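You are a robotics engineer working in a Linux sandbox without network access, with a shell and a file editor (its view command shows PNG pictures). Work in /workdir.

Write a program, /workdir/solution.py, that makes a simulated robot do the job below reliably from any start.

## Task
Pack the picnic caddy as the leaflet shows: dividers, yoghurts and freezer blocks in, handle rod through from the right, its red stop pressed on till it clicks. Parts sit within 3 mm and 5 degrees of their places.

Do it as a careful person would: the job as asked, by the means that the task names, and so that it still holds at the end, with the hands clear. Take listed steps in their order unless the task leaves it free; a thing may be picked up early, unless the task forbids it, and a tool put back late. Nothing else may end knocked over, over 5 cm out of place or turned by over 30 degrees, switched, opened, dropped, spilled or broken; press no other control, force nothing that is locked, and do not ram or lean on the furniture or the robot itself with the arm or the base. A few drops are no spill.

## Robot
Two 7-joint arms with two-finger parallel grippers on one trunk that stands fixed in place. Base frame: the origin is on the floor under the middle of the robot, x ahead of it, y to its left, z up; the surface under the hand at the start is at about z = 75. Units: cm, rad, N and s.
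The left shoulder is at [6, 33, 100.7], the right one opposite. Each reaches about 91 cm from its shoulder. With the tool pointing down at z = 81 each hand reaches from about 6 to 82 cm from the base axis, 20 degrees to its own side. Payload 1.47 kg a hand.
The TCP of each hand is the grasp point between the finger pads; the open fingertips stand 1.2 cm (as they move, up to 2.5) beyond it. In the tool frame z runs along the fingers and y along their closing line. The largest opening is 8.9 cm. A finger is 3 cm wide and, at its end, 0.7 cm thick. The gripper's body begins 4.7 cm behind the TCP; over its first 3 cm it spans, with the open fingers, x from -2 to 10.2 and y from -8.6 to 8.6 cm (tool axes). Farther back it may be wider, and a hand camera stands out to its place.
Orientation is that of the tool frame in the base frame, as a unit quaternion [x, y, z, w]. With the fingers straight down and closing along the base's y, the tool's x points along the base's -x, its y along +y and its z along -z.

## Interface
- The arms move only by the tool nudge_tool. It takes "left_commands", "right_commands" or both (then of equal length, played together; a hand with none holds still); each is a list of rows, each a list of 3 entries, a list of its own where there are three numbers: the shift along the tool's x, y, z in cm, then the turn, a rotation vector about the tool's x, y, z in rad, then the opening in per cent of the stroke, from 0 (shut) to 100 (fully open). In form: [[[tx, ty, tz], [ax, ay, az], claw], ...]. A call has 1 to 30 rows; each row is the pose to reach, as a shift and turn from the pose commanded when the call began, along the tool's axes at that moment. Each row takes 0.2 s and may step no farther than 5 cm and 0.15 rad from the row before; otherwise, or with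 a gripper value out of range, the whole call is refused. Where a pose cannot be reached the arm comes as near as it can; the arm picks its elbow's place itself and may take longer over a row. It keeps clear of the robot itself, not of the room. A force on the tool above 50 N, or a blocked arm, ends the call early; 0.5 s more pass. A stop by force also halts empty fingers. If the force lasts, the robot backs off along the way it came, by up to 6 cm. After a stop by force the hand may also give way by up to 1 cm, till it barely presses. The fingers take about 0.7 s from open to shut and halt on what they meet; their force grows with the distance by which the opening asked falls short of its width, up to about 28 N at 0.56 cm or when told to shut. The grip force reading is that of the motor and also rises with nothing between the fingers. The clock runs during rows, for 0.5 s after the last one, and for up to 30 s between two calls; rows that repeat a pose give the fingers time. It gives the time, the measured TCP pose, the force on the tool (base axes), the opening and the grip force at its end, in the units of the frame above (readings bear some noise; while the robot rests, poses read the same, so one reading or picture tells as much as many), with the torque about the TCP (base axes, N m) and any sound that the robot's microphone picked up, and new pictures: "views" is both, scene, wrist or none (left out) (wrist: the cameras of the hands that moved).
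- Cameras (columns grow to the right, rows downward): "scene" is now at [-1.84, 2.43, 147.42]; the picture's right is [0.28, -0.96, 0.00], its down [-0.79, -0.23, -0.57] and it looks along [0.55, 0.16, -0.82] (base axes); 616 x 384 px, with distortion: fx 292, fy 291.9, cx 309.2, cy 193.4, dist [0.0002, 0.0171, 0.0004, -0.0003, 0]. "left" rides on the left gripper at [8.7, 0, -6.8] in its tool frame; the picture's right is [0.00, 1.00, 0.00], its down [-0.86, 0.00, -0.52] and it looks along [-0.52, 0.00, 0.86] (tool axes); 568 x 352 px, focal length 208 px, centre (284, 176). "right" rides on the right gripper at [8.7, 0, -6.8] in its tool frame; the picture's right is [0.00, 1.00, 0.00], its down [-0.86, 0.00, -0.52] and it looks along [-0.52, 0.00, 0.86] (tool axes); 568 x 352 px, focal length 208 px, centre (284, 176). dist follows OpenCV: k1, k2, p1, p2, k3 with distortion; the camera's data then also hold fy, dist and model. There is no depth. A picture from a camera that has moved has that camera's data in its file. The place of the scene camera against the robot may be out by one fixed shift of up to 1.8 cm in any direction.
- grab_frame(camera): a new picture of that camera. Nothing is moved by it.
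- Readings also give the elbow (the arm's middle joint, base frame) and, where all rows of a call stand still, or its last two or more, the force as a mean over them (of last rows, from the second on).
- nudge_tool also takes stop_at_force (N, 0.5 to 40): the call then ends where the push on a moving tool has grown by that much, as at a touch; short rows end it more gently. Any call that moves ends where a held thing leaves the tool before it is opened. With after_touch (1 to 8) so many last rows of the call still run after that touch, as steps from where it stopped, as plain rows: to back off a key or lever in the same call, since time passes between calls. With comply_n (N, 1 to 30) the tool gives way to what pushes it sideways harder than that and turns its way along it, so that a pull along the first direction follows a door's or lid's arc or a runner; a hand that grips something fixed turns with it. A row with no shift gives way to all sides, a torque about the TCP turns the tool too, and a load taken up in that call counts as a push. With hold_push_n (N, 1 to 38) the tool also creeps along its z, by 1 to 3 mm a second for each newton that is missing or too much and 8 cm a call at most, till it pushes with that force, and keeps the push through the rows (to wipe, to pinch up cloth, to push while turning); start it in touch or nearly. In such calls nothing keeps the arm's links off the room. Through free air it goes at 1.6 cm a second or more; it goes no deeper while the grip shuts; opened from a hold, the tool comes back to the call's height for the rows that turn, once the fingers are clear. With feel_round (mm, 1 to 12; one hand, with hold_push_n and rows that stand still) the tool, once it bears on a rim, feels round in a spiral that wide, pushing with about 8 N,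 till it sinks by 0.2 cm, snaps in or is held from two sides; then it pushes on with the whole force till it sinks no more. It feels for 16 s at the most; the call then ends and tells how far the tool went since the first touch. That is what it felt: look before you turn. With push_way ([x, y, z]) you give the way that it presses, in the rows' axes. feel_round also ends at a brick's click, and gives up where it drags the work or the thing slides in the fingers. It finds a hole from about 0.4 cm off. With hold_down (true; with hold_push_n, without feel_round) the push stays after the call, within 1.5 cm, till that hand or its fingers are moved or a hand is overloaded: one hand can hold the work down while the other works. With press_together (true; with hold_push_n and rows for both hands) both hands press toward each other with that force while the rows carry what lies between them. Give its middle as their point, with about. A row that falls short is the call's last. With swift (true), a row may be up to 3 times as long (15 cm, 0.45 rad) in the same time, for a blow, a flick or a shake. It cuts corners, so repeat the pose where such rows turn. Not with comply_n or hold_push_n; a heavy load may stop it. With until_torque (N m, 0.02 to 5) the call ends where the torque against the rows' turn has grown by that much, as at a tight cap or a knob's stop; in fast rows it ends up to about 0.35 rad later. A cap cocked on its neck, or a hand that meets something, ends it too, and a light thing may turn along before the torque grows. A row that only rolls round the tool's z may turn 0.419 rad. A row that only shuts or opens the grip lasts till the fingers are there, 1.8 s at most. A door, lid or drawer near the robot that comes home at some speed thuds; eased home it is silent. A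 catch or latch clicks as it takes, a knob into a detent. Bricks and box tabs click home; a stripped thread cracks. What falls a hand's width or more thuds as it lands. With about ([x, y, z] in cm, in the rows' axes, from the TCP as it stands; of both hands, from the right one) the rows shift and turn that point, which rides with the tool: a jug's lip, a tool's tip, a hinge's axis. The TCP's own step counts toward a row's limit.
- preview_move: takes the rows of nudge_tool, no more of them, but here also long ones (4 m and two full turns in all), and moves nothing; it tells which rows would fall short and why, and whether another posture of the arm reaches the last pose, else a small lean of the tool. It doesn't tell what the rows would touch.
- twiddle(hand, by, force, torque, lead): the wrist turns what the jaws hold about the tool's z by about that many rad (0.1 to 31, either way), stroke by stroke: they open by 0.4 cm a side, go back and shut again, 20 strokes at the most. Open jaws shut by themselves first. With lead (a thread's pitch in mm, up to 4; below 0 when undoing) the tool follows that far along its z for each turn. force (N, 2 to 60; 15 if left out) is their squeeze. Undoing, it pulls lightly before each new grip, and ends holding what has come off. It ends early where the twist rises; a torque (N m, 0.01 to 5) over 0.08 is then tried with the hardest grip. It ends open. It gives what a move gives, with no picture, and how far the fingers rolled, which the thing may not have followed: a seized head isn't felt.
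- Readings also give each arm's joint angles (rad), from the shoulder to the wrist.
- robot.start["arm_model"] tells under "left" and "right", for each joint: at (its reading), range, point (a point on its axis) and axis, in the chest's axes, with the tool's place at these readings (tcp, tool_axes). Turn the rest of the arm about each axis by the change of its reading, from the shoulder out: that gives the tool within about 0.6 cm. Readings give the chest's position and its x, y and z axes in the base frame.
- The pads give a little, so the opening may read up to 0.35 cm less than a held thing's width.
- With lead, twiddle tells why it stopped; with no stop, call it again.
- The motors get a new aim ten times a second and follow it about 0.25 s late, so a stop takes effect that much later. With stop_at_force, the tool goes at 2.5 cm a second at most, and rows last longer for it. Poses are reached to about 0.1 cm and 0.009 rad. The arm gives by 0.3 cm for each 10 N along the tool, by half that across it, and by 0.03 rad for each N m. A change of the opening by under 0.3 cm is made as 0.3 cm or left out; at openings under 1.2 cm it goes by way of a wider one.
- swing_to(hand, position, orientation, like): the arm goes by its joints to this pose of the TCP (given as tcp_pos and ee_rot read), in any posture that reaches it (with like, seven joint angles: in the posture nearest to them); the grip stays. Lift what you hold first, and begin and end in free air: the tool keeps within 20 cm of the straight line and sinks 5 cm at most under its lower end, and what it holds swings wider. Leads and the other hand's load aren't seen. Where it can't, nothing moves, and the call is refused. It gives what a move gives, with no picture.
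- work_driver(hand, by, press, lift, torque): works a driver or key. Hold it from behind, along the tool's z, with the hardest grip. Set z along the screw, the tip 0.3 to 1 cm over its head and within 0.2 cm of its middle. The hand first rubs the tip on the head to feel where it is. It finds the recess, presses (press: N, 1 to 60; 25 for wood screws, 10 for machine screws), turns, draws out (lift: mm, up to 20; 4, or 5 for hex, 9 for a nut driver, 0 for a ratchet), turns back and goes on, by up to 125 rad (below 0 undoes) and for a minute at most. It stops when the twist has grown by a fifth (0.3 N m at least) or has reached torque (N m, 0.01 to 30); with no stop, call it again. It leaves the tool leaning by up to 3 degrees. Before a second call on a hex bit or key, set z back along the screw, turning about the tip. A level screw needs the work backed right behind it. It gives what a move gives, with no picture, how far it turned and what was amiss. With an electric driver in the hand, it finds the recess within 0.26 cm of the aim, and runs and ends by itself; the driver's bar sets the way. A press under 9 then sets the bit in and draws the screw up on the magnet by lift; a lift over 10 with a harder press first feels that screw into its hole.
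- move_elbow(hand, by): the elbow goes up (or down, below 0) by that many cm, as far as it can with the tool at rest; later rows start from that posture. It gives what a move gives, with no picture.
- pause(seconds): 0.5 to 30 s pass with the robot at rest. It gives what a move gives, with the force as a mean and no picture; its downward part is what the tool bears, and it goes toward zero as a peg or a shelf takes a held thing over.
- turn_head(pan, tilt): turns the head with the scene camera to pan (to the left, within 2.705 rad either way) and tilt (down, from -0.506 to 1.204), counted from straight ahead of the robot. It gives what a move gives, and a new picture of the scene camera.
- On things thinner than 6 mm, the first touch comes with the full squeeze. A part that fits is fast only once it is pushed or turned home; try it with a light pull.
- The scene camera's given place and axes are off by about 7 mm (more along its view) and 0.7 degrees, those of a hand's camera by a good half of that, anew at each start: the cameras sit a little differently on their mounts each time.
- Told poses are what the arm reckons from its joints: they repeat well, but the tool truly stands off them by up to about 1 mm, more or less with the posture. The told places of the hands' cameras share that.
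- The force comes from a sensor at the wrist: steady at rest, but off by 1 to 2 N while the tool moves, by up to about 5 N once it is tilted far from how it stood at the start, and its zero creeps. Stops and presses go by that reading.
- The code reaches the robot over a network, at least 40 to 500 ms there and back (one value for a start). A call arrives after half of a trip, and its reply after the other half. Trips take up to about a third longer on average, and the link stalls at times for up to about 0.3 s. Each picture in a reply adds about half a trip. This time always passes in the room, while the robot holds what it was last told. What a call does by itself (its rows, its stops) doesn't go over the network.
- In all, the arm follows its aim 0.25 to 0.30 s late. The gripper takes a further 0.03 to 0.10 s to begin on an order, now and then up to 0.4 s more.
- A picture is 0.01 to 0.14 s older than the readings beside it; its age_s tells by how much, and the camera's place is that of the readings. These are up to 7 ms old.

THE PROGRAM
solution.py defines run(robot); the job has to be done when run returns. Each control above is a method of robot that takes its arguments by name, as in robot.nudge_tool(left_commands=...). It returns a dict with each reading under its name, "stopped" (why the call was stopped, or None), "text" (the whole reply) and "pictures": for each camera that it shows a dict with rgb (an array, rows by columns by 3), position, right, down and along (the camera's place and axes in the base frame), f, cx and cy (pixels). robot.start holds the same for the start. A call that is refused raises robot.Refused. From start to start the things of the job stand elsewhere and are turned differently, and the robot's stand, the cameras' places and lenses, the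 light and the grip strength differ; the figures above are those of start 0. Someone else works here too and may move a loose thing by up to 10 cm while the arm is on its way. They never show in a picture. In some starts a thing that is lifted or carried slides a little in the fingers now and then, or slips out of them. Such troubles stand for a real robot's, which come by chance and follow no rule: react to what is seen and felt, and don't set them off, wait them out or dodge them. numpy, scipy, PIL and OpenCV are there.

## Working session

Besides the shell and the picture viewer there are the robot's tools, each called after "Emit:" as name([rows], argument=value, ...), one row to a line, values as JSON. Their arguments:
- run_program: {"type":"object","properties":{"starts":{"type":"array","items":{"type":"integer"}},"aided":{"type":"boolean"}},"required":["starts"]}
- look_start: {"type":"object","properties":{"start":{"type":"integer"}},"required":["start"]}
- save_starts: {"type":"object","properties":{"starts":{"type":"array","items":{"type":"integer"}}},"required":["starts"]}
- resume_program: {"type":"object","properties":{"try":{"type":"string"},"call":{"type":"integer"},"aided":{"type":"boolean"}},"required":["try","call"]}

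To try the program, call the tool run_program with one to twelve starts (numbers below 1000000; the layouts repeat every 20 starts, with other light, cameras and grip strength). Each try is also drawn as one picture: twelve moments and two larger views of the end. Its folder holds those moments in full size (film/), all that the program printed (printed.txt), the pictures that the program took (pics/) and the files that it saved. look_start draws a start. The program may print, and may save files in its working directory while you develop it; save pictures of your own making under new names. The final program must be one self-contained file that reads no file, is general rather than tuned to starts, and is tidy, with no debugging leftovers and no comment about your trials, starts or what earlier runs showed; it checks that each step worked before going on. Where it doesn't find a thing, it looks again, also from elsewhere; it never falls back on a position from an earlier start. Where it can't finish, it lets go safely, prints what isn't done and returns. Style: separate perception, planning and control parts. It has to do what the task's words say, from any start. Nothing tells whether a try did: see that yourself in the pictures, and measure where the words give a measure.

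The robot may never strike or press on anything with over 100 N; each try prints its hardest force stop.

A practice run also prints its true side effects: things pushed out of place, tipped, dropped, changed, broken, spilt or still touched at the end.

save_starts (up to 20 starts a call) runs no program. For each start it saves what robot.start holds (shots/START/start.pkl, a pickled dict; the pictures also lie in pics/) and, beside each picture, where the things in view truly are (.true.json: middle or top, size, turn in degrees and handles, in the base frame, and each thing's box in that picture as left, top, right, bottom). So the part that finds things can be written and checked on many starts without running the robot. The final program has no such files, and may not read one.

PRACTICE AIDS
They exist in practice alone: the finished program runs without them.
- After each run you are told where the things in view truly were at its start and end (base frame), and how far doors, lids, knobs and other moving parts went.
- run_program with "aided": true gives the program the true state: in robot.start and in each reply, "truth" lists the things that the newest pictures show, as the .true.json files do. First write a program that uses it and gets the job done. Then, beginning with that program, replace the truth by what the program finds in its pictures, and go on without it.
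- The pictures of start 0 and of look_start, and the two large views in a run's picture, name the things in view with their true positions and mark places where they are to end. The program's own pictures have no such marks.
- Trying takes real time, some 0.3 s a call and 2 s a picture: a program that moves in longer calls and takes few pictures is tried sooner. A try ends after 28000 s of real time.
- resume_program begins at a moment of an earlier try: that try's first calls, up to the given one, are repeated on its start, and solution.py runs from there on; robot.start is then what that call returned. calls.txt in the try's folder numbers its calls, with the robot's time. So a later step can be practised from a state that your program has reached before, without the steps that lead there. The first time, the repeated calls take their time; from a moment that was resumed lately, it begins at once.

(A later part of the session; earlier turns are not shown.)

```bash
cd /workdir; cat src/e_ways.py src/g_pilot.py
```

```text
# ======================================================================================
# Planning: grips
# ======================================================================================

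Way = namedtuple('Way', 'hand part grip opening')
TOO_HARD = 10.0
LEAST_OPENING = 1.25
SLANTS = (-12, 12, -24, 24)


def spins(kind):
    """The turns about its upright that leave a part the same."""
    return range(0, 360, 180 if 'divider' in kind else 90 if kind == 'freezer block' else 10)


def all_round(kind, options):
    return [(cost, turn(Z, yaw) @ grip) for cost, grip in options for yaw in spins(kind)]


def top_grips(kind, pitches):
    """Tool poses in the frame of a divider, yoghurt or block that take it by its top, as it goes in.

    Each has a cost, which is higher where it is shallow, off the middle or slanted.
    """
    if 'divider' in kind:
        heights = (0, -0.7), (0.6, 0.5)
        offsets = [(0, 0), (1, -2.2), (1, 2.2)] if 'short' in kind else [(0, -2.84), (0, 2.84)]
    elif kind == 'freezer block':
        heights, offsets = ((0, 1.0), (0.6, 2.0), (0.9, 2.7)), [(0, 0)]
    else:
        heights, offsets = ((0, 1.8), (0.4, 2.6), (0.9, 3.5)), [(0, 0), (0.2, -0.6), (0.2, 0.6)]
    back = shift(z=1 - fingertip(WIDTHS[kind]))
    return [(shallow + aside + abs(pitch) / 30, pointing((offset, 0, height + 1), 0, pitch) @ back)
            for pitch, (shallow, height), (aside, offset) in product(pitches, heights, offsets)]


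def side_grips(kind):
    """Grips, with their costs, on a fallen divider, yoghurt or block that leave its top free for the other hand."""
    if 'divider' in kind:
        stations = ((0, 3.9), (0.4, 2.0)) if 'short' in kind else ((0, 2.84), (0.4, 8.5))
        depths = (0, 1.2), (0.3, 0.6), (0.6, 0.15)
        frames = [(shallow + aside + abs(tilt) / 25,
                   shift(side * x) @ turn(X, 90 + tilt) @ shift(z=-depth - DIVIDER_HEIGHT / 2 * np.sin(np.radians(abs(tilt)))))
                  for (aside, x), side, tilt, (shallow, depth) in product(stations, (-1, 1), range(-36, 37, 12), depths)]
    else:
        frames = [(shallow + abs(z + 0.8) / 3 + abs(pitch - 90) / 100, shift(z=z) @ turn(Y, pitch) @ shift(z=-depth))
                  for z, pitch, (shallow, depth) in product((-0.8, -2.2, 1.0), (90, 115, 140), ((0, 1.5), (0.5, 0.7)))]
    frames = [(cost + 1, frame @ TOOL_DOWN @ turn(Z, roll)) for cost, frame in frames for roll in (0, 180)]
    return [(cost, frame @ shift(z=-fingertip(width(kind, frame)))) for cost, frame in frames]


def any_grips(kind):
    return dict.fromkeys(HANDS, all_round(kind, top_grips(kind, (0, -24, 24)) + side_grips(kind)))


def rod_grip(hand, along, depth=1.2):
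    return turn(Y, -90) @ pointing((along, 0, fingertip(WIDTHS['rod']) - depth), 180 * (hand == 'right'))


def rod_grips(hand, stations):
    """Grips on the rod at stations along it, the first of them the best."""
    return [(0.3 * index + cost, rod_grip(hand, along, depth))
            for index, along in enumerate(stations) for cost, depth in ((0, 1.2), (0.8, 0.55))]


def stop_grips():
    """Grips that leave the stop's open end free: slanted for one that stands, square for one that lies."""
    square = pointing((fingertip(WIDTHS['stop']) - 0.85, 0, 0.9), 0, -90)
    return all_round('stop', [(0, pointing((0.74, 0, 2.4), 0, -45)), (1, square)])


def width(kind, grip):
    """How wide a part is between the pads; a divider may be taken across its edges."""
    edgewise = 'divider' in kind and abs(grip[2, 1]) > 0.5
    return np.abs(grip[1:3, 1]) @ (DIVIDER_THICKNESS, DIVIDER_HEIGHT) if edgewise else WIDTHS[kind]


def release_opening(kind, grip):
    return max(LEAST_OPENING, width(kind, grip) + 0.45)


def overreach(way, tools, out):
    """How far the fingers of a grip lie beyond the part's near side, seen from a direction."""
    pads = apply(way.grip, np.vstack(gripper_corners(way.opening)[:2]))
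    points = way.part.shape.skeleton
    points = points[np.abs(apply(inverse(way.grip), points)[:, 0]) < 4]
    out = out @ way.part.at(tools)[:3, :3]
    return float((points @ out).max() - (pads @ out).min())


def effort(hand, tool, rise):
    """The cost of reaching a pose and the one that far above it; the other arm's side costs extra."""
    most = max(strain(hand, tool), strain(hand, moved(tool, rise * Z)))
    return most + TOO_HARD * (most > 1) + max(0.0, -SIDES[hand] * tool[1, 3] - 10) / 40


def tightness(room):
    return 2 * max(0.0, 0.6 - room) + 4 * (room < 0) + 2 * TOO_HARD * (room < -0.3)


def approach(table, part, grip):
    """The cost of the room round a grip, and the opening to come down with."""
    options = []
    for cost, margin in ((0, 1.7), (0.3, 1.0), (0.6, 0.6)):
        opening = max(LEAST_OPENING, width(part.kind, grip) + margin)
        options.append((cost + tightness(room_for(part.at() @ grip, opening, table.obstacles(part))), opening))
        if options[-1][0] < cost + 0.3:
            break
    return min(options)


def delivery_effort(table, hand, end):
    """The cost of reaching a pose at the caddy; it is best seen with the camera over the caddy's middle."""
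    outward = (end - table.caddy.pose)[:3, 3] * [1, 1, 0]
    by_a_gable = abs(outward @ table.caddy.pose[:3, 0]) > 7
    return effort(hand, end, 17 if by_a_gable else 12) + 0.1 * (1 + unit(outward) @ end[:3, 0])


def plan_pick(table, parts, targets, pitches=(0,)):
    """The cost of the best way to take one of the parts to one of the target poses, and that way."""
    kind, options = parts[0].kind, []
    for hand in HANDS:
        for cost, grip in all_round(kind, top_grips(kind, pitches)):
            picks = sorted((effort(hand, part.at() @ grip, 10), index) for index, part in enumerate(parts))
            options += [(cost + delivery_effort(table, hand, target @ grip), picks, hand, grip, target) for target in targets]
    least, best = np.inf, None
    for cost, picks, hand, grip, target in sorted(options, key=lambda option: option[0] + option[1][0][0]):
        if cost + picks[0][0] >= least:
            break
        cost += tightness(room_for(target @ grip, release_opening(kind, grip), table.obstacles(*parts)))
        for pick, index in picks:
            if cost + pick < least:
                more, opening = approach(table, parts[index], grip)
                if cost + pick + more < least:
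                    least, best = cost + pick + more, Way(hand, parts[index], grip, opening)
    if least > 1.6 and pitches == (0,):
        return min((least, best), plan_pick(table, parts, targets, SLANTS), key=lambda option: option[0])
    return least, best


def cheapest(options, surcharge):
    """The least total of some (cost, option) pairs, and that option; the costly surcharge is worked out only as needed."""
    least, best = np.inf, None
    for cost, option in sorted(options, key=lambda pair: pair[0])[:150]:
        if cost >= least:
            break
        total = cost + surcharge(option)
        if total < least:
            least, best = total, option
    return least, best


def plan_lift(table, parts, choices):
    """The cost of the best way to take up one of the parts however it lies, and that way.

    choices maps each hand to the grips that it may use.
    """
    options = []
    for part, hand in product(parts, choices):
        for cost, grip in choices[hand]:
            tool = part.at() @ grip
            if tool[2, 2] < -0.6:
                slant = abs(tool[2, 0]) * (part.kind != 'stop') + 3 * abs(tool[2, 1])
                options.append((cost + slant + effort(hand, tool, 12), (hand, part, grip)))
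    cost, best = cheapest(options, lambda option: approach(table, *option[1:])[0])
    return cost, best and Way(*best, approach(table, *best[1:])[1])


def plan_fetch(table, parts, place):
    """The cost of the best way to take up one of the parts for a place in the caddy, and that way.

    Parts that have strayed into the caddy go first, and fallen ones last, when there is more room round them.
    """
    def rank(part):
        return part.carrier is None, part.at()[2, 2] < 0.97, floor_under(part.at(), table.trays)

    kind, plans = parts[0].kind, []
    for level in sorted(set(map(rank, parts))):
        group = [part for part in parts if rank(part) == level]
        if level[1]:
            plans.append(plan_lift(table, group, any_grips(kind)))
        else:
            targets = [table.caddy.pose @ place @ turn(Z, yaw) for yaw in ((0, 180) if 'divider' in kind else (0,))]
            plans.append(plan_pick(table, group, targets))
        if plans[-1][0] < 5:
            return plans[-1]
    return min(plans, key=lambda plan: plan[0])


def plan_delivery(table, hand, part, place, grip):
    """The cost of putting a part in its place with a grip, and that place, turned to suit the hand.

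    A yoghurt or block is turned only if need be.
    """
    opening, obstacles = release_opening(part.kind, grip), table.obstacles(part)
    places = [(0.7 * (yaw > 0 and 'divider' not in part.kind), place @ turn(Z, yaw)) for yaw in spins(part.kind)]
    return cheapest([(cost + delivery_effort(table, hand, table.caddy.pose @ place @ grip), place) for cost, place in places],
                    lambda place: tightness(room_for(table.caddy.pose @ place @ grip, opening, obstacles)))


def meeting_point(table):
    """Where the hands pass things to each other: over the caddy, or nearer the robot's middle."""
    y = table.caddy.pose[1, 3]
    return apply(table.caddy.pose, (2 + y - np.clip(y, -15, 15), -4, 20))


def plan_handover(table, part, place):
    """For a part that is held by its side: the cost, the pose to hold it out in, and the other hand's grip on its top.

    The hands lean apart equally, each to its own side.
    """
    giver, taker, held = part.carrier, OTHER[part.carrier], inverse(part.pose)
    giving, taking = round(width(part.kind, held) + 1.9, 1), round(WIDTHS[part.kind] + 1.9, 1)

    def meeting(grip):
        up, side = unit(-grip[:3, 2] - held[:3, 2]), SIDES[giver] * unit(grip[:3, 2] - held[:3, 2])
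        frames = {swing: shift(*meeting_point(table)) @ turn(Z, swing) @ pose(matrix=np.array([np.cross(side, up), side, up]))
                  for swing in (0, -25, 25, -50, 50)}
        return min(((abs(swing) / 100 + effort(giver, frame @ held, 4) + effort(taker, frame @ grip, 4), frame)
                    for swing, frame in frames.items()), key=lambda option: option[0])

    def surcharge(grip):
        room = min(separation(gripper_shape(taking), gripper_shape(giving), part.pose @ grip @ shift(z=-back), 1.5)
                   for back in (0, 2, 4))
        cost, frame = meeting(grip)
        arms = gap_between(limbs(giver, frame @ held, giving), limbs(taker, frame @ grip @ shift(z=-6.5), taking))
        return cost + tightness(room - 0.4) + tightness(arms - 1)

    options = [(cost + plan_delivery(table, taker, part, place, grip)[0], grip)
               for cost, grip in top_grips(part.kind, (0, *SLANTS))]
    cost, grip = cheapest(all_round(part.kind, options), surcharge)
    return cost, meeting(grip)[1], grip


def plan_setting_aside(table, part):
    """The cost and the pose of the best free spot for a held part, as it stood or lay, that both hands reach.

    A spot on the right tray, or far from the table's edge, is better.
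    """
    hand, held, span = part.carrier, inverse(part.pose), table.half_gap - 4
    spots = [(0.3 - y / 8, table.frame @ shift(x, y)) for y in (-8, -5, -2, 2) for x in np.linspace(-span, span, 7)]
    spots += [(0, table.trays[1].pose @ shift(x, y, TRAY_FLOOR)) for x in (-11.4, -7.6, -3.8) for y in (-4.6, 0, 4.6)]
    attitude = at_rest(part.shape, turn(Z, -yaw_of(part.origin)) @ pose(matrix=part.origin))
    options = []
    for (cost, spot), yaw in product(spots, range(0, 360, 90)):
        frame = spot @ turn(Z, yaw) @ attitude
        onward = pointing(frame[:3, 3] + 4 * Z, bearing(OTHER[hand], frame[:3, 3]) + 180)
        cost += 0.5 * (yaw > 0) + effort(hand, frame @ held, 10) + effort(OTHER[hand], onward, 10) * stands(part.origin)
        options.append((cost, frame))
    obstacles = table.obstacles()
    others = obstacles[2:] if stands(part.origin) else obstacles
    return cheapest(options, lambda frame: tightness(clearance(part.shape, frame, others, 3.0) - 2.0)
                    + tightness(room_for(frame @ held, release_opening(part.kind, held), obstacles) + 0.5))


def probing(kind):
    """Slight changes of a divider's aim, the least first: along it, and across it at either end."""
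    offsets = sorted(product((0, -0.07, 0.07), repeat=3), key=lambda o: 1.2 * abs(o[0]) + max(map(abs, o[1:])) + abs(o[1] - o[2]) / 2)
    return [flat(along, (a + b) / 2, 0, np.degrees((b - a) / (2 * SHAPES[kind].high[0]))) for along, a, b in offsets]


def square_place(table):
    """Where the caddy is best worked on: label to the robot, clear of the trays, and near where it is."""
    here = (inverse(table.frame) @ table.caddy.pose)[:2, 3]
    slack = max(0.0, table.half_gap - CADDY_HALF_LENGTH - 2.5)
    way = np.array([np.clip(here[0], -slack, slack), here[1] - 3.5 * (here[1] > 7)]) - here
    return table.frame @ shift(*(here + way * min(1, 4.3 / max(np.linalg.norm(way), 1e-6))))


def stands_square(table):
    here = inverse(table.frame) @ table.caddy.pose
    return abs(yaw_of(here)) < 6 and here[1, 3] < 11.5 and abs(here[0, 3]) < table.half_gap - CADDY_HALF_LENGTH


def plan_turn(table, goal, lift):
    """The best way to carry the caddy by a wall to a pose, and its poses on the way."""
    caddy, obstacles = table.caddy, table.obstacles(table.caddy, *table.trays)
    here, there = (inverse(table.frame) @ frame for frame in (caddy.pose, goal))
    least = wrap(yaw_of(there) - yaw_of(here))
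    options = []
    for sweep in (least, least - np.sign(least) * 360):
        pivot = np.array([0, min(there[1, 3], 6.0)]) if abs(sweep) > 25 else there[:2, 3]
        stations = np.vstack([np.linspace([*here[:2, 3], 0], [*pivot, 0], 5),
                              np.linspace([*pivot, 0], [*pivot, sweep], 2 + int(abs(sweep) / 5)),
                              np.linspace([*pivot, sweep], [*there[:2, 3], sweep], 5)])
        poses = [table.frame @ flat(x, y, lift, yaw_of(here) + yaw) for x, y, yaw in stations]
        cost = abs(sweep) / 360 + tightness(min(clearance(caddy.shape, frame, obstacles) for frame in poses[::2]))
        for hand in HANDS:
            for wall in (FRONT, BACK):
                for yaw in (0, 180):
                    grip = pointing((0, wall * (CADDY_HALF_WIDTH - WIDTHS['caddy'] / 2), WALL_TOP - 0.3), yaw)
                    options.append((cost + max(effort(hand, frame @ grip, 12) for frame in poses[::2]),
                                    Way(hand, caddy, grip, 3.0), poses))
    return min(options, key=lambda option: option[0])


# ======================================================================================
# Control: moving over the table, looking and handling
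# ======================================================================================

class Pilot(Arms):
    """Moves the hands and what they hold over the table, and keeps the table's state up to date."""

    def __init__(self, robot, table):
        super().__init__(robot)
        self.table = table

    def view(self, camera, pictures):
        return View(camera, pictures[camera], self.table.mounts[camera], self.tools, self.openings, self.elbows)

    def look(self, *cameras):
        return [self.view(camera, self.robot.grab_frame(camera=camera)['pictures']) for camera in cameras]

    def glance(self, pan):
        """Turn the head, and look down at the table."""
        self.note(self.robot.turn_head(pan=pan, tilt=0.96))
        return self.look('scene')

    def extent(self, hand):
        return extent(hand, self.tools, self.openings[hand], self.table.bodies)

    def above(self, hand, goal):
        """The lowest pose over a goal that is clear of everything."""
        return moved(goal, max(0.0, Skyline(self.table).lack(apply(goal, self.extent(hand)))) * Z)

    def rise(self, hand):
        goal = self.above(hand, self.tools[hand])
        if gap(goal, self.tools[hand])[0] > 0.3:
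            self.go(hand, goal)

    def nearness(self, hand, tool):
        """The cost of a pose for how little room it leaves the other arm."""
        return max(0.0, 5 - gap_between(limbs(hand, tool, self.openings[hand]), self.limbs(OTHER[hand]))) / 3

    def crowded(self, hand, poses):
        """Whether a path would bring the arm too near the other one."""
        gaps = [gap_between(limbs(hand, frame, self.openings[hand]), self.limbs(OTHER[hand]))
                for frame in [self.tools[hand], *poses]]
        return min(gaps) < min(0.5, gaps[0] - 0.3)

    def route(self, hand, goal):
        """The straightest path to a pose that keeps clear of the other arm, if there is any."""
        start, skyline = self.tools[hand], Skyline(self.table)
        away = unit(((start + goal) / 2 - self.tools[OTHER[hand]])[:3, 3] * [1, 1, 0])
        bulges = (0, 5, 10) if self.table.held_by(OTHER[hand]) else (0,)
        paths = (flight(start, goal, self.turning(hand, goal), self.extent(hand), skyline, bulge * away) for bulge in bulges)
        return next((poses for poses in paths if not self.crowded(hand, poses)), None)

    def fly(self, hand, goal, make_way=True):
        """Go to a pose over the top of everything; the other hand makes way if it is free."""
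        poses = self.route(hand, goal)
        for aside in (0, 9, 18):
            if not poses and make_way and not self.table.held_by(OTHER[hand]):
                self.park(OTHER[hand], aside, False)
                poses = self.route(hand, goal)
        if not poses:
            raise Trouble('the arms are in each other\'s way')
        self.travel(hand, poses)
        self.check_hold(hand)

    def park(self, hand, aside=0, make_way=True):
        """Bring a hand up and out to its own side, or by so much farther."""
        spot = parking_spot(self.table, hand, aside)
        if ((spot - self.tools[hand][:3, 3]) * [-(aside > 0), SIDES[hand], 1]).max() > 3:
            self.fly(hand, pointing(spot, bearing(hand, spot) + SIDES[hand] * 120), make_way)

    def watch(self, hand, eye, target):
        """Bring a hand's camera to an eye point and aim it at a target, both in the caddy's frame."""
        options = [(cost + effort(hand, tool, 0) + self.nearness(hand, tool), tool)
                   for cost, tool in outlooks(*apply(self.table.caddy.pose, [eye, target]))]
        tool = cheapest(options, lambda tool: 0 if self.route(hand, tool) else 0.5)[1]
        if gap(self.tools[hand], tool)[0] > 1.5:
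            self.fly(hand, tool)

    def circle(self, hand, first, last, variation=0):
        """Four views in four directions, from over a line of spots; variations look from higher up and askew."""
        stations = list(zip((50, 140, 230, 310), (12, 0, 12, 0), np.linspace(first, last, 4)))
        views = []
        for roll, pitch, (x, y, _) in stations[::1 if self.state[f'{hand}_joint angles'][6] < 0 else -1]:
            spot = (max(x, 42), y, TABLE_TOP + 24 + 6 * (variation % 2))
            yaw = bearing(hand, spot) + SIDES[hand] * (roll + 15 * (variation % 3) * np.sign(180 - roll))
            self.fly(hand, self.above(hand, within_reach(hand, pointing(spot, yaw, pitch))))
            views += self.look(hand)
        return views

    def check_hold(self, hand):
        part = self.table.held_by(hand)
        if part and not self.holds(hand):
            raise Trouble(f'the {part.kind} slipped out of the {hand} hand')

    def squeeze(self, hand, kind, expected):
        """Grip a part, a yoghurt no harder than it needs; tells whether it is there with about that width."""
        for opening in (expected - np.array([0.33, 0.63, 0.93]) if 'yoghurt' in kind else [0]):
            if self.grip(hand, opening) - opening > 0.17:
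                return -0.6 < self.openings[hand] - expected < 0.4
        return False

    def close_on(self, way, out):
        """With the hand open before a part: go round it, from the given side, and grip it.

        Where the fingertips have to go low, they feel for the floor first.
        """
        hand, part, grip, opening = way
        goal, expected = part.at(self.tools) @ grip, width(part.kind, grip)
        self.go(hand, moved(goal, (overreach(way, self.tools, out) + 0.7) * out))
        growth = fingertip(expected) - fingertip(opening)
        low = apply(goal, fingertip(expected) * Z)[2] < floor_under(goal, self.table.trays) + 0.25
        if self.feel(hand, moved(goal, -(growth + 0.5) * low * out), *((4, 0.1) if low else (7, 0.4))):
            if (self.tools[hand] - goal)[:3, 3] @ out > 0.35:
                raise Trouble(f'the fingers met something on their way to the {part.kind}')
            self.go(hand, moved(self.tools[hand], (growth + 0.08) * out))
        if not self.squeeze(hand, part.kind, expected):
            self.grip(hand, opening)
            raise Trouble(f'the {part.kind} is not between the fingers')
        frame = inverse(self.tools[hand]) @ part.at(self.tools)
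        part.pose, part.carrier = moved(frame, -(frame @ grip)[1, 3] * Y), hand

    def pick(self, way, lift=2.5):
        hand, part, grip, opening = way
        out = upward(part.at() @ grip)
        self.rise(hand)
        self.grip(hand, opening)
        self.fly(hand, moved(part.at() @ grip, (overreach(way, self.tools, out) + 1.8) * out))
        self.table.track(self.look(hand), *filter(None, [part.carrier, part]))
        part.origin = part.at()
        self.close_on(way, out)
        self.go(hand, moved(self.tools[hand], lift * Z), 0.8)
        self.check_hold(hand)

    def take_over(self, part, hand, grip, distance=1.3):
        """Take a part that the other hand holds, after a look from a distance; that hand lets go and draws back."""
        giver, way = part.carrier, Way(hand, part, grip, WIDTHS[part.kind] + 1.9)
        goal = part.at(self.tools) @ grip
        self.grip(hand, way.opening)
        self.fly(hand, goal @ shift(z=-overreach(way, self.tools, -goal[:3, 2]) - distance))
        self.table.track(self.look(*HANDS), part)
        self.close_on(way, -goal[:3, 2])
        self.grip(giver, self.openings[giver] + 1.9)
        self.go(giver, self.tools[giver] @ shift(z=-4 if part.kind == 'rod' else -6))

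    def let_go(self, part, opening=None, away=None):
        hand, grip = part.carrier, inverse(part.pose)
        way = Way(hand, part, grip, opening or release_opening(part.kind, grip))
        self.table.rest(part, part.at(self.tools))
        self.grip(hand, way.opening)
        self.go(hand, moved(self.tools[hand], (overreach(way, self.tools, Z) + 1.8) * Z if away is None else away), 1.0)

    def holding(self, part, place):
        """The tool pose that has a held part at a pose in the caddy's frame."""
        return self.table.caddy.pose @ place @ inverse(part.pose)

    def located(self, part):
        return inverse(self.table.caddy.pose) @ part.at(self.tools)

    def align(self, part, place, across, tolerance, tries):
        """Bring a held part to a pose in the caddy's frame by eye, minding two of the caddy's axes."""
        corners = box(*zip(part.shape.low, part.shape.high))
        for _ in range(tries):
            self.table.track(self.look(*HANDS), self.table.caddy, part)
            error = np.abs(apply(self.located(part), corners) - apply(place, corners))
            if error[:, across].max() < tolerance and error.max() < 0.3:
                return
            self.go(part.carrier, self.holding(part, place), 1.0)

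    def set_down(self, part, frame):
        """Lower a held part onto whatever bears it at a pose in the base frame."""
        hand, goal = part.carrier, frame @ inverse(part.pose)
        self.go(hand, moved(goal, (self.tools[hand][2, 3] - goal[2, 3]) * Z), 1.0)
        early = self.tools[hand][2, 3] > goal[2, 3] + 1.3 and self.feel(hand, moved(goal, 1.0 * Z), 5, 0.5)
        if not early:
            self.feel(hand, moved(goal, -1.0 * Z), 4, 0.12)
        if self.tools[hand][2, 3] - goal[2, 3] > 2.0:
            raise Trouble(f'the {part.kind} met something on its way down')
        part.pose = inverse(self.tools[hand]) @ frame

    def put_down(self, part, frame):
        self.fly(part.carrier, self.above(part.carrier, frame @ inverse(part.pose)))
        self.set_down(part, frame)
        self.let_go(part)
```

```bash
cd /workdir; sed -n 155p runs/021_start5/notes.txt | tr '|' '\n' | cut -c1-120; cat src/d_table.py; ls runs/021_start5 | head -30
```

```text
321 871   see l+l+l+l 
 orange yoghurt s0.92 d0.22/0.0 err[ 0.08 -0.    0.02] tilt 0 
 orange yoghurt s0.92 d0.06/0.1 err[ 0.11 -0.06 -0.02] tilt 0 
 orange yoghurt s0.90 d0.33/0.1 err[ 0.1  -0.01 -0.  ] tilt 0 
 grape yoghurt s0.91 d0.41/0.0 err[ 0.   -0.03 -0.04] tilt 0 
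 freezer block s0.97 d0.41/2.3 err[ 0.03 -0.04 -0.01] tilt 0 
 long divider s0.95 d0.16/0.3 err[ 0.06 -0.12  0.02] tilt 0 
 short divider s0.90 d0.29/1.8 err[ 0.05 -0.03  0.03] tilt 0 
 short divider s0.78 d0.34/3.4 err[ 0.12 -0.09  0.01] tilt 0 
 short divider s0.92 d0.02/0.0 err[ 0.1  -0.1  -0.01] tilt 0 
 rod s0.93 d0.15/0.2 err[ 0.05 -0.07 -0.07] tilt 90 
 stop s0.95 d0.05/0.0 err[ 0.03 -0.05 -0.07] tilt 0 
 freezer block s0.94 d0.30/0.2 err[ 0.03 -0.04  0.02] tilt 0 
 grape yoghurt s0.89 d0.21/0.0 err[0.01 0.01 0.  ] tilt 0 
 grape yoghurt s0.90 d0.34/0.0 err[ 0.   -0.06 -0.  ] tilt 0


# ======================================================================================
# Perception: the state of the table
# ======================================================================================

REACHABLE = ((22, -70), (72, 70))
HELD = spreads(0.15, 0.1, 0.15, 0.6, 1.5, 0.6)
SEATED = spreads(0.04, 0.04, 0.02, 0.2, 0.2, 0.3)


def label_score(views, frame, bodies):
    """How much the front wall of a caddy at this pose looks like the label; 0.2 where it isn't seen."""
    points = apply(frame, box(np.linspace(-3.5, 3.5, 8), (-CADDY_HALF_WIDTH - 0.1,), np.linspace(2.3, 3.8, 4)))
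    total, weight = 0.2 * 0.05, 0.05
    for view in views:
        pixels, inside = view.project(points)
        toward = view.camera[:3, 3] - points
        area = np.maximum(0, unit(toward) @ -frame[:3, 1] - 0.15) * 30 ** 2 / (toward ** 2).sum(1)
        area *= inside & ~hidden(view, points, bodies)
        total += np.mean(area * sample(view.likeness('label'), pixels[None])[0])
        weight += np.mean(area)
    return total / weight


def misfit(kind, frame, place):
    """How far a pose is off a part's place, in units of the 3 mm and 5 degrees that are allowed."""
    offset = inverse(place) @ frame
    angle = angle_between(offset[:3, 2], Z)
    if 'divider' in kind or kind == 'freezer block':
        angle = np.hypot(angle, wrap(yaw_of(offset), 180 if 'divider' in kind else 90))
    return float(max(np.linalg.norm(offset[:3, 3]) / 0.3, angle / 5))


class Table:
    """What the pictures have shown of the two trays, the caddy and the parts."""

    def __init__(self):
        self.mounts = {hand: Mount(spreads(0.4, 0.4, 0.5, 0.6, 0.6, 0.6)) for hand in HANDS}
        self.mounts['scene'] = Mount(spreads(1.2, 1.2, 1.2, 0.8, 0.8, 0.8))
        self.trays, self.caddy, self.parts = [], None, []
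        self.known, self.clues = False, []

    @property
    def bodies(self):
        return [*self.trays, *filter(None, [self.caddy]), *self.parts]

    @property
    def frame(self):
        """On the table midway between the trays, with x toward the right one and y to the back."""
        left, right = (tray.pose[:3, 3] for tray in self.trays)
        return flat(*(left + right)[:2] / 2, TABLE_TOP, np.degrees(np.arctan2(*(right - left)[1::-1])))

    @property
    def half_gap(self):
        return gap(*(tray.pose for tray in self.trays))[0] / 2 - SHAPES['tray'].high[0]

    def area(self, beyond, front, back):
        """Corners of the area that reaches so far beyond the trays' inner edges, and around their middles."""
        half = self.half_gap + beyond
        corners = apply(self.frame, box((-half, half), (-front, back), (0,)))[:, :2]
        return corners.min(0), corners.max(0)

    def obstacles(self, *apart_from):
        """The resting bodies, and the room kept for the leaflet and whatever else stands at the back."""
        fixtures = [Body('backdrop', self.frame), Body('clips', self.trays[0].pose)]
        return [body for body in self.bodies if body not in apart_from and not holder(body)] + fixtures

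    def of_kind(self, kind):
        return [part for part in self.parts if part.kind == kind]

    def missing(self):
        return [kind for kind, count in COUNTS.items() if len(self.of_kind(kind)) < count]

    def held_by(self, hand):
        return next((body for body in self.bodies if body.carrier == hand), None)

    def seated(self, kind, place, limit):
        """The part of a kind that sits at a place in the caddy, within a limit of misfit."""
        return next((part for part in self.of_kind(kind)
                     if part.carrier is self.caddy and misfit(kind, part.pose, place) < limit), None)

    def spare(self, kind):
        """The parts of a kind that are neither held nor in one of their places."""
        placed = [self.seated(kind, place, 4) for other, place in PLACES if other == kind]
        return [part for part in self.of_kind(kind) if part not in placed and not holder(part)]

    def rest(self, part, frame):
        """Note that a body rests at a pose in the base frame; in the caddy it moves with that."""
        if part is self.caddy:
            part.pose, part.carrier = flat(*frame[:2, 3], TABLE_TOP, yaw_of(frame)), None
            return
        local = inverse(self.caddy.pose) @ frame
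        reach = CADDY_HALF_LENGTH + ROD_END * (local[2, 3] > 12)
        inside = (np.abs(local[:2, 3]) < [reach, CADDY_HALF_WIDTH]).all()
        part.pose, part.carrier = (local, self.caddy) if inside else (frame, None)

    def forget(self, part, tools):
        self.parts.remove(part)
        self.clues.append(part.at(tools)[:3, 3])

    def sketch(self, views):
        """Roughly place the trays, and the caddy between them."""
        frames = [frame for _, frame in candidates(Evidence('tray', views, []), REACHABLE, 6)]
        frames = frames[:1] + [frame for frame in frames if gap(frame, frames[0])[0] > 40][:1]
        if len(frames) < 2:
            raise Trouble('the two trays were not found')
        self.trays = [Body('tray', pose(frame[:3, 3], frame @ turn(Z, 180 * (frame[1, 0] > 0))))
                      for frame in sorted(frames, key=lambda frame: -frame[1, 3])]
        self.caddy = Body('caddy', self.spot_caddy(views))

    def spot_caddy(self, views):
        others = [part for part in self.parts if part.carrier is not self.caddy]
        found = candidates(Evidence('caddy', views, others), self.area(0, 8, 17), 1)
        if not found:
            raise Trouble('the caddy was not found')
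        return found[0][1]

    def calibrate(self, views, scene):
        """From views all round: find everything, and with it how each camera sits on its mount."""
        mounts = [self.mounts[hand] for hand in HANDS]
        self.parts = []
        self.sketch(views + [scene])
        fit(views, {body: RESTING for body in self.bodies}, [], mounts, (12, 8, 6, 4, 3, 2))
        for _ in range(2):
            self.add_missing(views)
            fit(views, {body: RESTING if stands(body.pose) else PROPPED for body in [self.caddy, *self.parts]},
                self.trays, mounts, (4, 3, 2, 1.5))
        if self.caddy.support < LEAST_SUPPORT:
            raise Trouble('the caddy was not seen clearly')
        fit([scene], {body: SEATED for body in self.bodies}, [], [scene.mount], (12, 8, 5, 3, 2))
        self.read_label(views + [scene])
        self.known = True

    def read_label(self, views):
        """Tell the empty caddy's front from its back."""
        self.caddy.pose = max((self.caddy.pose, self.caddy.pose @ turn(Z, 180)),
                              key=lambda frame: label_score(views, frame, self.bodies))

    def add_missing(self, views, fallen=False):
        """Find parts that are missing: those that rest in the usual way, or else those that have fallen."""
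        area = self.area(37, 13, 19 if fallen else 17)
        corners = apply(self.caddy.pose, self.caddy.shape.skeleton)[:, :2]
        floors = [(area, TABLE_TOP)] + [((corners.min(0), corners.max(0)), TABLE_TOP + level) for level in (5.1, 10.1)]
        for kind in self.missing():
            count = COUNTS[kind] - len(self.of_kind(kind))
            for part in (find_fallen(kind, views, floors, self.bodies, count) if fallen
                         else find(kind, views, area, self.bodies, count)):
                self.parts.append(part)
                self.rest(part, self.squared(part))

    def squared(self, part):
        """A part's pose with a set spin: for a standing yoghurt or block nearest to the trays', for the rod x down."""
        if part.kind == 'rod':
            return spun(part.pose, -Z)
        if part.kind not in dict(ITEMS) or not stands(part.pose):
            return part.pose
        off = yaw_of(part.pose) - yaw_of(self.trays[1].pose)
        return part.pose @ turn(Z, wrap(off, 90) - off if part.kind == 'freezer block' else -off)

    def confirm(self, views, *bodies):
        """Follow bodies that are about where they were thought to be; gives those that aren't."""
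        free = {body: play(body) for body in bodies}
        if self.caddy in bodies:
            free = {**{part: SEATED for part in self.parts if part.carrier is self.caddy}, **free}
        before = {body: body.pose for body in free}
        fit(views, free, self.bodies, reaches=(4, 3, 2, 1.5))
        for body in bodies:
            boxed_in = body.carrier is self.caddy and body.kind != 'rod'
            if body.shown and body.support < AMPLE_SUPPORT and not boxed_in:
                others = [other for other in self.bodies if other is not body]
                try_around(views, body, before[body], others, play(body), 0.1)
        astray = [body for body in bodies if body.support < LEAST_SUPPORT]
        for body in free:
            if body in astray or body not in bodies:
                body.pose = before[body]
        return astray

    def track(self, views, *bodies):
        for body in self.confirm(views, *bodies):
            raise Trouble(f'the {body.kind} is not where it was')

    def review(self, views):
        """Check all that the views show: follow the caddy wherever it went, forget parts that are gone."""
        if self.confirm(views, self.caddy) and self.caddy.shown:
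            frame = self.spot_caddy(views)
            self.caddy.pose = min((frame, frame @ turn(Z, 180)), key=lambda option: gap(option, self.caddy.pose)[1])
            self.confirm(views, self.caddy)
        fixed = [self.seated(kind, place, 1) for kind, place in DIVIDERS]
        resting = [part for part in self.parts if not holder(part) and part not in fixed]
        for part in self.confirm(views, *resting):
            if part.shown:
                self.forget(part, None)


def play(body):
    """How far a body may be from where it is thought to be."""
    return HELD if body.carrier in HANDS else RESTING
calls.txt
film
film.png
log.txt
notes.txt
o0005.jpg
o0007.jpg
o0009.jpg
o0011.jpg
o0016.jpg
o0018.jpg
o0020.jpg
o0022.jpg
o0025.jpg
o0029.jpg
o0039.jpg
o0040.jpg
o0041.jpg
o0043.jpg
o0045.jpg
o0047.jpg
o0049.jpg
o0054.jpg
o0063.jpg
o0069.jpg
o0073.jpg
o0079.jpg
o0085.jpg
o0089.jpg
o0099.jpg
```

```bash
cd /workdir; cat src/b_kit.py; cat src/f_arms.py; cat dev/hooks.py | head -150
```

```text
# ======================================================================================
# The kit and the gripper
# ======================================================================================
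# The caddy's frame lies on the table under its middle: x to the right and y to the back,
# for someone who faces its label. Every part's frame lies in the part's middle.

CADDY_HALF_LENGTH, CADDY_HALF_WIDTH = 12.14, 6.24
GABLE_INSIDE, WALL_INSIDE, LINER = 11.49, 5.75, 0.3
WALL_TOP, FLOOR_TOP = 5.48, 0.7
GROOVE_WIDTH, GROOVES = 0.6, (-5.68, 0.0, 5.68)
HOLE_HEIGHT, HOLE_RADIUS, CADDY_HEIGHT = 14.04, 0.74, 15.8
DIVIDER_HEIGHT, DIVIDER_THICKNESS = 4.8, 0.5
ROD_TIP, ROD_SHOULDER, ROD_NECK, ROD_END = -13.5, -12.4, 12.1, 13.5
TABLE_TOP, TRAY_FLOOR, TRAY_RIM, ROD_CRADLE = 75.0, 0.4, 1.2, 0.48


def caddy_shape():
    half, wide, slot = CADDY_HALF_LENGTH, CADDY_HALF_WIDTH, GROOVE_WIDTH / 2
    ear = [(1.72, 11.0)] + [(1.72 * c, CADDY_HEIGHT - 1.72 * (1 - s)) for c, s, _ in ring(1, 0, 24)[:7]]
    roof = [(wide, 0), (wide, 5.83), (1.7, 12.28)]
    corners = [box((-half, half), (-wide, wide), (0, FLOOR_TOP))]
    holes = []
    stops = [-GABLE_INSIDE - slot, *GROOVES, GABLE_INSIDE + slot]
    for s in (-1, 1):
        faces = (s * GABLE_INSIDE, s * half)
        for outline in (roof, ear):
            corners.append([(x, t * y, z) for x in faces for y, z in outline for t in (-1, 1)])
        holes += [(HOLE_RADIUS, shift(x, 0, HOLE_HEIGHT) @ turn(Y, 90)) for x in faces]
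        corners.append(box((-half, half), (s * WALL_INSIDE, s * wide), (0, WALL_TOP)))
        for a, b in zip(stops, stops[1:]):
            corners.append(box((a + slot, b - slot), (s * (WALL_INSIDE - LINER), s * WALL_INSIDE),
                               (0, WALL_TOP)))
        for t in (-1, 1):
            corners.append(box((s * (GABLE_INSIDE - LINER), s * GABLE_INSIDE),
                               (t * slot, t * WALL_INSIDE), (0, WALL_TOP)))
    return Shape(corners, 0.5, holes)


def divider_shape(length, slots, side):
    """A plate along x, with slots from its middle to its upper (side 1) or lower edge."""
    faces, edge, slot = np.array([-0.5, 0.5]) * DIVIDER_THICKNESS, side * DIVIDER_HEIGHT / 2, 0.29
    stops = [-length / 2 - slot, *slots, length / 2 + slot]
    teeth = [box((a + slot, b - slot), faces, (0, edge)) for a, b in zip(stops, stops[1:])]
    return Shape([box((-length / 2, length / 2), faces, (0, -edge))] + teeth, 0.3)


def tray_shape():
    outline = [(15 - 1.2 * (1 - c), 10.5 - 1.2 * (1 - s)) for c, s, _ in ring(1, 0, 12)[:4]]
    floor = [(i * x, j * y, z) for x, y in outline for i in (-1, 1) for j in (-1, 1) for z in (0, TRAY_FLOOR)]
    rims = [box((-14, 14), (s * 10.1, s * 10.5), (0, TRAY_RIM)) for s in (-1, 1)]
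    rims += [box((s * 14.6, s * 15), (-9.5, 9.5), (0, TRAY_RIM)) for s in (-1, 1)]
    return Shape([floor] + rims, 1.0)


def clips_shape():
    """What holds the dividers and the rod on the left tray."""
    clips = [(x, 3.2, 0.65) for x in (-11.1, -3.7, 3.7, 11.1)] + [(x, -1.8, 0.65) for x in (-11.1, -3.7)]
    clips += [(x, y, half) for x in (-8.4, 8.4) for y, half in ((8.0, 0.65), (-7.2, 1.15))]
    return Shape([box((x - 0.7, x + 0.7), (y - half, y + half), (0, 2.0)) for x, y, half in clips], 0.7)


YOGHURT = turned_shape([(1.72, -4.9), (1.86, -3.65), (2.24, -1.75), (2.19, -0.2), (2.37, 4.0), (2.35, 4.9)],
                       (0, 5), 0.4)
SHAPES = {
    'caddy': caddy_shape(),
    'tray': tray_shape(),
    'clips': clips_shape(),
    'backdrop': Shape([box((-80, 80), (22.0, 26), (0, 18)), box((-80, 80), (25.5, 45), (0, 28))], 20),
    'short divider': divider_shape(11.4, (0.0,), 1),
    'long divider': divider_shape(22.8, GROOVES, -1),
    'freezer block': Shape([blunt_box((-2.17, 2.17), (-2.17, 2.17), (-4.85, 3.97), 0.24),
                            np.vstack([ring(0.88, 3.9, 12), ring(0.88, 4.85, 12)])], 0.45),
    'grape yoghurt': YOGHURT,
    'orange yoghurt': YOGHURT,
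    'rod': turned_shape([(0.3, ROD_TIP), (0.41, ROD_TIP + 0.12), (0.41, ROD_SHOULDER), (0.55, ROD_SHOULDER),
                         (0.675, ROD_SHOULDER + 0.13), (0.675, ROD_NECK), (1.125, ROD_NECK),
                         (1.125, ROD_END - 0.35), (0.8, ROD_END)], (0, 1, 4, 6, 7, 8), 0.3),
    'stop': turned_shape([(1.15, -0.9), (1.15, 0.62), (0.87, 0.9)], (0, 1, 2), 0.2),
}

WIDTHS = {'caddy': 0.8, 'short divider': 0.5, 'long divider': 0.5, 'freezer block': 4.34,
          'grape yoghurt': 4.48, 'orange yoghurt': 4.65, 'rod': 1.35, 'stop': 2.3}
COUNTS = {'orange yoghurt': 3, 'grape yoghurt': 3, 'freezer block': 2, 'long divider': 1, 'short divider': 3,
          'rod': 1, 'stop': 1}


def cell(kind, column, row):
    return shift(5.68 * (column - 2.5), 2.84 * row, FLOOR_TOP - SHAPES[kind].low[2])


def rod_place(tip):
    """The rod's pose in line with the holes, with its tip at this x."""
    return shift(tip - ROD_TIP, 0, HOLE_HEIGHT) @ turn(Y, 90)


def stop_place(short):
    """The stop's pose in line with the threaded rod, this far short of home."""
    return shift(ROD_SHOULDER + 0.04 - 0.9 - short, 0, HOLE_HEIGHT - 0.065) @ turn(Y, -90)


BACK, FRONT = 1, -1
DIVIDERS = ([('short divider', flat(x, 0, FLOOR_TOP + DIVIDER_HEIGHT / 2, 90)) for x in GROOVES]
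            + [('long divider', shift(z=FLOOR_TOP + DIVIDER_HEIGHT / 2))])
ITEMS = [(kind, cell(kind, column, row)) for kind, row, columns in (
    ('freezer block', BACK, (2,)), ('freezer block', FRONT, (3,)),
    ('grape yoghurt', BACK, (1, 3, 4)), ('orange yoghurt', FRONT, (1, 2, 4))) for column in columns]
ROD_HOME, STOP_HOME = rod_place(CADDY_HALF_LENGTH - ROD_NECK + ROD_TIP), stop_place(0)
PLACES = DIVIDERS + ITEMS + [('rod', ROD_HOME), ('stop', STOP_HOME)]

FULL_OPENING = 8.89
PAD_HALF_WIDTH, PAD_THICKNESS, PAD_LENGTH = 1.5, 0.65, 3.8
PAD_MIDDLE = 1.6 * Z
CAMERA_PLACE = np.array([8.7, 0, -6.8])


def fingertip(opening):
    """How far the fingertips stand beyond the TCP; they swing on links."""
    return float(np.sqrt(5.5 ** 2 - (opening / 2 - 0.9) ** 2) - 2.95)


def gripper_corners(opening):
    """The gripper in its tool frame: the two pads first, the camera last."""
    half, tip = opening / 2, fingertip(opening)
    knuckle, knuckle_z = np.interp(opening, (0, 2.5, 5.2, 8.9), (5.1, 5.9, 6.9, 8.3)), -3.7 - 0.35 * opening
    pads, links = [], []
    for s in (-1, 1):
        pads.append(box((-PAD_HALF_WIDTH, PAD_HALF_WIDTH), (s * half, s * (half + PAD_THICKNESS)),
                        (tip - PAD_LENGTH, tip)))
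        links.append(box((-0.85, 0.85), (s * (half + 0.3), s * (half + 1.3)), (tip - 4.5, tip - 1.0)))
        outline = [(half + 0.3, tip - 3.8), (half + 1.7, tip - 3.8), (knuckle, knuckle_z),
                   (4.5, -8.5), (1.5, -8.5), (0.9 + 0.3 * half, -4.7)]
        links.append([(x, s * y, z) for y, z in outline for x in (-1.3, 1.3)])
    body = np.vstack([box((-2.3, 2.9), (-5, 5), (-4.7,)), box((-3.6, 3.6), (-5, 5), (-11, -16))])
    return pads + links + [body, box((-5.5, -2), (-2, 2), (-7.5, -12)), box((6.5, 10.2), (-2, 2), (-6.2, -9.5))]


WRIST = box((-4.5, 4.5), (-4.5, 4.5), (-16, -28))


@lru_cache(None)
def gripper_shape(opening):
    """The gripper with the wrist behind it."""
    return Shape(gripper_corners(opening) + [WRIST], 0.5)


def arm_solids(tool, opening, elbow, with_camera):
    """A gripper and the forearm that leads to it, in the tool frame."""
    forearm = np.vstack([joint + box(*[(-6, 6)] * 3) for joint in (-25 * Z, apply(inverse(tool), elbow))])
    return Solids(gripper_corners(opening)[:None if with_camera else -1] + [WRIST, forearm])


# ======================================================================================
# Control: the arms
# ======================================================================================

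class Arms:
    """Moves the hands to poses in the base frame and keeps the latest readings."""

    def __init__(self, robot):
        self.robot, self.state = robot, robot.start
        self.asked = self.openings
        self.clicked = False

    @property
    def tools(self):
        return {hand: pose(self.state[f'{hand}_tcp_pos'], Rotation.from_quat(self.state[f'{hand}_ee_rot']).as_matrix())
                for hand in HANDS}

    @property
    def openings(self):
        return {hand: float(self.state[f'{hand}_opening']) for hand in HANDS}

    @property
    def elbows(self):
        return {hand: np.array(self.state[f'{hand}_elbow'], float) for hand in HANDS}

    def note(self, reply):
        self.state = reply
        self.clicked |= any(word in str(reply.get('heard')) for word in ('snap', 'click'))
        return reply['stopped']

    def rows(self, hand, steps):
        claw = float(np.clip(100 * self.asked[hand] / FULL_OPENING, 0, 100))
        return {f'{hand}_commands': [[step[:3, 3].tolist(), rotvec(step).tolist(), claw] for step in steps]}

    def send(self, hand, steps, **options):
        """One call, with poses relative to the commanded one; tells why it was stopped, if so."""
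        return self.note(self.robot.nudge_tool(**self.rows(hand, steps), **options))

    def advance_both(self, way):
        """Shift both hands by this much along their own x axes, away from their cameras."""
        steps = [shift(x=-part) for part in np.linspace(0, way, 4 + int(abs(way) / 0.3))[1:]]
        return self.note(self.robot.nudge_tool(**self.rows('left', steps), **self.rows('right', steps)))

    def follow(self, hand, poses, **options):
        origin = self.tools[hand]
        poses = line(origin, poses[0], 4.5)[:-1] + poses
        while poses:
            count = 1
            while count < min(30, len(poses)) and gap(origin, poses[count])[1] < 165:
                count += 1
            stopped = self.send(hand, [inverse(origin) @ frame for frame in poses[:count]], **options)
            if stopped:
                return stopped
            origin, poses = poses[count - 1], poses[count:]
        return None

    def go(self, hand, goal, step=2.0):
        """Move in a straight line through free air."""
        self.arrive(hand, goal, self.follow(hand, line(self.tools[hand], goal, step) + [goal]))

    def arrive(self, hand, goal, stopped):
        distance, angle = gap(self.tools[hand], goal)
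        if stopped or distance > 1.0 or angle > 4:
            raise Trouble(f'the {hand} hand fell short by {distance:.1f} cm ({stopped or "out of reach"})')

    def feel(self, hand, goal, force, step=0.15):
        """Move in a straight line till the push has grown by the force; tells whether it did."""
        held = self.holds(hand)
        stopped = self.follow(hand, line(self.tools[hand], goal, step), stop_at_force=force)
        if held and not self.holds(hand) or stopped and 'force' not in stopped:
            raise Trouble(f'the {hand} hand was stopped ({stopped})')
        return bool(stopped)

    def holds(self, hand):
        return self.openings[hand] - self.asked[hand] > 0.12

    def grip(self, hand, opening):
        """Ask for an opening; gives the one that the fingers came to."""
        self.asked[hand] = opening
        self.send(hand, [np.eye(4)] * 2)
        return self.openings[hand]

    def force(self, hand):
        return np.array(self.state[f'{hand}_wrist_force'], float)

    def turning(self, hand, goal):
        """Roughly the change of yaw toward a pose that keeps the last joint within its range."""
        return SIDES[hand] * (posture(hand, goal)[2] - np.degrees(self.state[f'{hand}_joint angles'][6]))

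    def limbs(self, hand):
        return limbs(hand, self.tools[hand], self.openings[hand], self.elbows[hand])

    def raise_elbow(self, hand):
        """Turning the hand swings the elbow out; bring it back on top, away from the room."""
        wanted, elbow = posture(hand, self.tools[hand])[1], self.elbows[hand]
        if np.linalg.norm(elbow - wanted) > 10 and elbow[2] < wanted[2] - 1:
            self.note(self.robot.move_elbow(hand=hand, by=float(wanted[2] - elbow[2] + 1)))

    def travel(self, hand, poses):
        """Follow a long path through free air, minding the elbow on the way."""
        goal = poses[-1]
        while poses:
            start = self.tools[hand]
            count = next((i for i, frame in enumerate(poses[:-6]) if gap(start, frame)[1] > 95), len(poses))
            self.arrive(hand, goal if count == len(poses) else poses[count - 1], self.follow(hand, poses[:count]))
            self.raise_elbow(hand)
            poses = poses[count:]


# ---- development hooks ----
import pickle, time, traceback, json
np.set_printoptions(precision=2, suppress=True, linewidth=200)
KINDS = {'picnic caddy': 'caddy', 'short divider': 'short divider', 'long divider': 'long divider', 'freezer block': 'freezer block',
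         'grape yoghurt': 'grape yoghurt', 'orange yoghurt': 'orange yoghurt', 'handle rod': 'rod', 'red end stop': 'stop'}
_print = print
def note(*a):
    with open('notes.txt', 'a') as f: _print(SPY.n, round(SPY.clock), *a, file=f)
def print(*a):
    note('PRINT', *a)
    if a not in SAID: _print(f'[{SPY.n}]', *[str(x)[:130] for x in a])
    SAID.add(a)
SAID = set()
class Spy:
    def __init__(s, robot): s.r = robot; s.start = robot.start; s.Refused = robot.Refused; s.n = 0; s.truth = robot.start.get('truth'); s.clock = 0
    def __getattr__(s, name):
        def call(**kw):
            s.n += 1
            r = getattr(s.r, name)(**kw)
            if r.get('truth'): s.truth = r['truth']
            s.clock = r.get('clock', s.clock)
            if 'left_elbow' in r:
                with open('log.txt', 'a') as f: _print(s.n, name, r['clock'], {k: v for k, v in kw.items() if 'commands' not in k}, *[(h[0].upper(), len(kw.get(h + '_commands', [])), r[h + '_tcp_pos'], r[h + '_elbow'], r[h + '_joint angles'][6], r[h + '_opening'], r[h + '_wrist_force']) for h in HANDS if h + '_commands' in kw or kw.get('hand') == h], 'STOP' if r['stopped'] else '', file=f)
            for ln in r.get('text', '').splitlines():
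                if not ln.startswith(('clock', 'left_', 'right_', 'chest', 'head', 'left joints', 'right joints')) and 'as much as was asked' not in ln and name not in ('grab_frame', 'move_elbow'): note('   !', name, ln[:300], '| heard:', r.get('heard'))
            return r
        return call
SPY = None
_view = Pilot.view
def view(self, camera, pictures):
    v = _view(self, camera, pictures); v.n = SPY.n; v.truth = SPY.truth
    d = dict(cam=camera, rgb=cv2.imencode('.png', v.rgb)[1], told=v.told, focal=v.focal, centre=v.centre, tools=v.tools, openings=self.openings, elbows=self.elbows, truth=SPY.truth, error=v.mount.error, gains=v.mount.gains,
             bodies=[(b.kind, b.at(v.tools), holder(b), b.carrier is self.table.caddy) for b in self.table.bodies], clock=SPY.clock)
    pickle.dump(d, open('v%04d.pkl' % v.n, 'wb'))
    return v
Pilot.view = view
_fit = fit
def fit(views, free, *a, **k):
    tr = _fit(views, free, *a, **k)
    for v in views: v.traces = [(t.place()[1], t.linearise()[0], t.strength) for t in tr if t.view is v]
    return tr
def overlay(views):
    for v in views:
        s = 2
        im = cv2.resize(v.rgb[..., ::-1], None, fx=s, fy=s, interpolation=cv2.INTER_CUBIC).copy()
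        for t in getattr(v, 'traces', []):
            for p, e, st in zip(*t):
                c = (0, 0, 0) if st < .15 else (0, 255, 0) if abs(e) < .5 else (0, 255, 255) if abs(e) < 1 else (0, 0, 255)
                cv2.circle(im, tuple(np.round(((p + .5) * s - .5) * 8).astype(int)), 6, c, -1, cv2.LINE_AA, 3)
        cv2.imwrite('o%04d.jpg' % v.n, im if v.name == 'scene' else im[::-1, ::-1], [1, 85])
def true_error(b, views):
    T = [t for v in views for t in v.truth or [] if any(n in t['name'] and k == b.kind for n, k in KINDS.items())]
    if not T: return ''
    p = b.at(views[-1].tools)[:3, 3] + 7.85 * Z * (b.kind == 'caddy')
    t = min(T, key=lambda t: np.linalg.norm(p - t['centre']))
    return f"err{(p - t['centre']).round(2)} tilt {t['tilt']}"
_confirm = Table.confirm
def confirm(self, views, *bodies):
    before = [b.pose for b in bodies]
    out = _confirm(self, views, *bodies)
    for v in views:
        tr = [t for t in (Trace(v, b, [o for o in self.bodies if o is not b]) for b in bodies) if len(t.points) > 3]
        for t in tr: t.measure(1.5)
        v.traces = [(t.place()[1], t.linearise()[0], t.strength) for t in tr]
    overlay(views)
    note('  see', '+'.join(v.name[0] for v in views), *[f"| {b.kind}{'@' + b.carrier[0] if b.carrier in HANDS else ''} s{b.support:.2f}{'' if b.shown else '?'} d{gap(p, b.pose)[0]:.2f}/{gap(p, b.pose)[1]:.1f} {true_error(b, views)}" for p, b in zip(before, bodies)])
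    return out
Table.confirm = confirm
def wrap_method(cls, name, after=None, before=None):
    f = getattr(cls, name)
    def g(self, *a, **k):
        if before: before(self, *a, **k)
        r = f(self, *a, **k)
        if after: after(self, r, *a, **k)
        return r
    setattr(cls, name, g)
wrap_method(Job, 'attempt', before=lambda s, name, step: note('STEP', name))
wrap_method(Job, 'recover', before=lambda s: note('RECOVER'))
wrap_method(Table, 'calibrate', after=lambda s, r, views, scene: (overlay(views + [scene]), note('calibrated', s.missing(), 'caddy', s.caddy.pose[:2, 3], round(yaw_of(s.caddy.pose)), *[f'| {b.kind[:6]} {true_error(b, [scene])}' for b in s.bodies[2:]])))
wrap_method(Table, 'forget', before=lambda s, p, tools: note('FORGET', p.kind, p.at(tools)[:3, 3]))
wrap_method(Table, 'rest', after=lambda s, r, p, f: note('  rest', p.kind, 'in caddy' if p.carrier else '', p.pose[:3, 3], p.pose[:3, 2], round(p.support, 2)) if s.caddy.support and SPY.n > 40 else 0)
wrap_method(Pilot, 'close_on', after=lambda s, r, w, o: note('  grip', w.hand, w.part.kind, 'asked', round(s.asked[w.hand], 2), 'got', s.openings[w.hand], s.state[w.hand + '_grip_force']))
wrap_method(Pilot, 'feel', after=lambda s, r, hand, goal, force, step=0: note('  feel', hand, force, r, 'short', (s.tools[hand] - goal)[:3, 3], s.force(hand)))
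wrap_method(Pilot, 'advance_both', after=lambda s, r, way: note('  both', round(way, 2), s.force('left'), s.force('right'), s.tools['left'][:3, 3], s.tools['right'][:3, 3], s.clicked))
def noted(fn):
    def g(table, parts, *a):
        t0 = time.time(); c, w = fn(table, parts, *a)
        note('  plan', parts[0].kind, round(c, 2), *([w.hand, w.part.at()[:3, 3], 'tool z', (w.part.at() @ w.grip)[:3, 2], 'grip', w.grip[:3, 3], 'yaw', round(lean_and_yaw(w.part.at() @ w.grip)[1]), 'open', round(w.opening, 2)] if w else []), f'{time.time() - t0:.1f}s')
        return c, w
    return g
plan_fetch, plan_lift = noted(plan_fetch), noted(plan_lift)
_plan_handover = plan_handover
def plan_handover(*a):
    t0 = time.time(); r = _plan_handover(*a); note('  handover', round(r[0], 2), r[1][:3, 2], r[2][:3, 3], r[2][:3, 2], f'{time.time() - t0:.1f}s'); return r
_plan_turn = plan_turn
def plan_turn(table, goal, lift):
    r = _plan_turn(table, goal, lift); note('  turn', round(r[0], 2), r[1].hand, r[1].grip[:3, 3], 'to', goal[:2, 3]); return r
_run = run
def run(robot):
    global SPY
    SPY = Spy(robot)
    try: _run(SPY)
    except Exception: note(traceback.format_exc()); _print('CRASH', traceback.format_exc()[-200:])
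    _print('calls', SPY.n, 'clock', round(SPY.clock))
```

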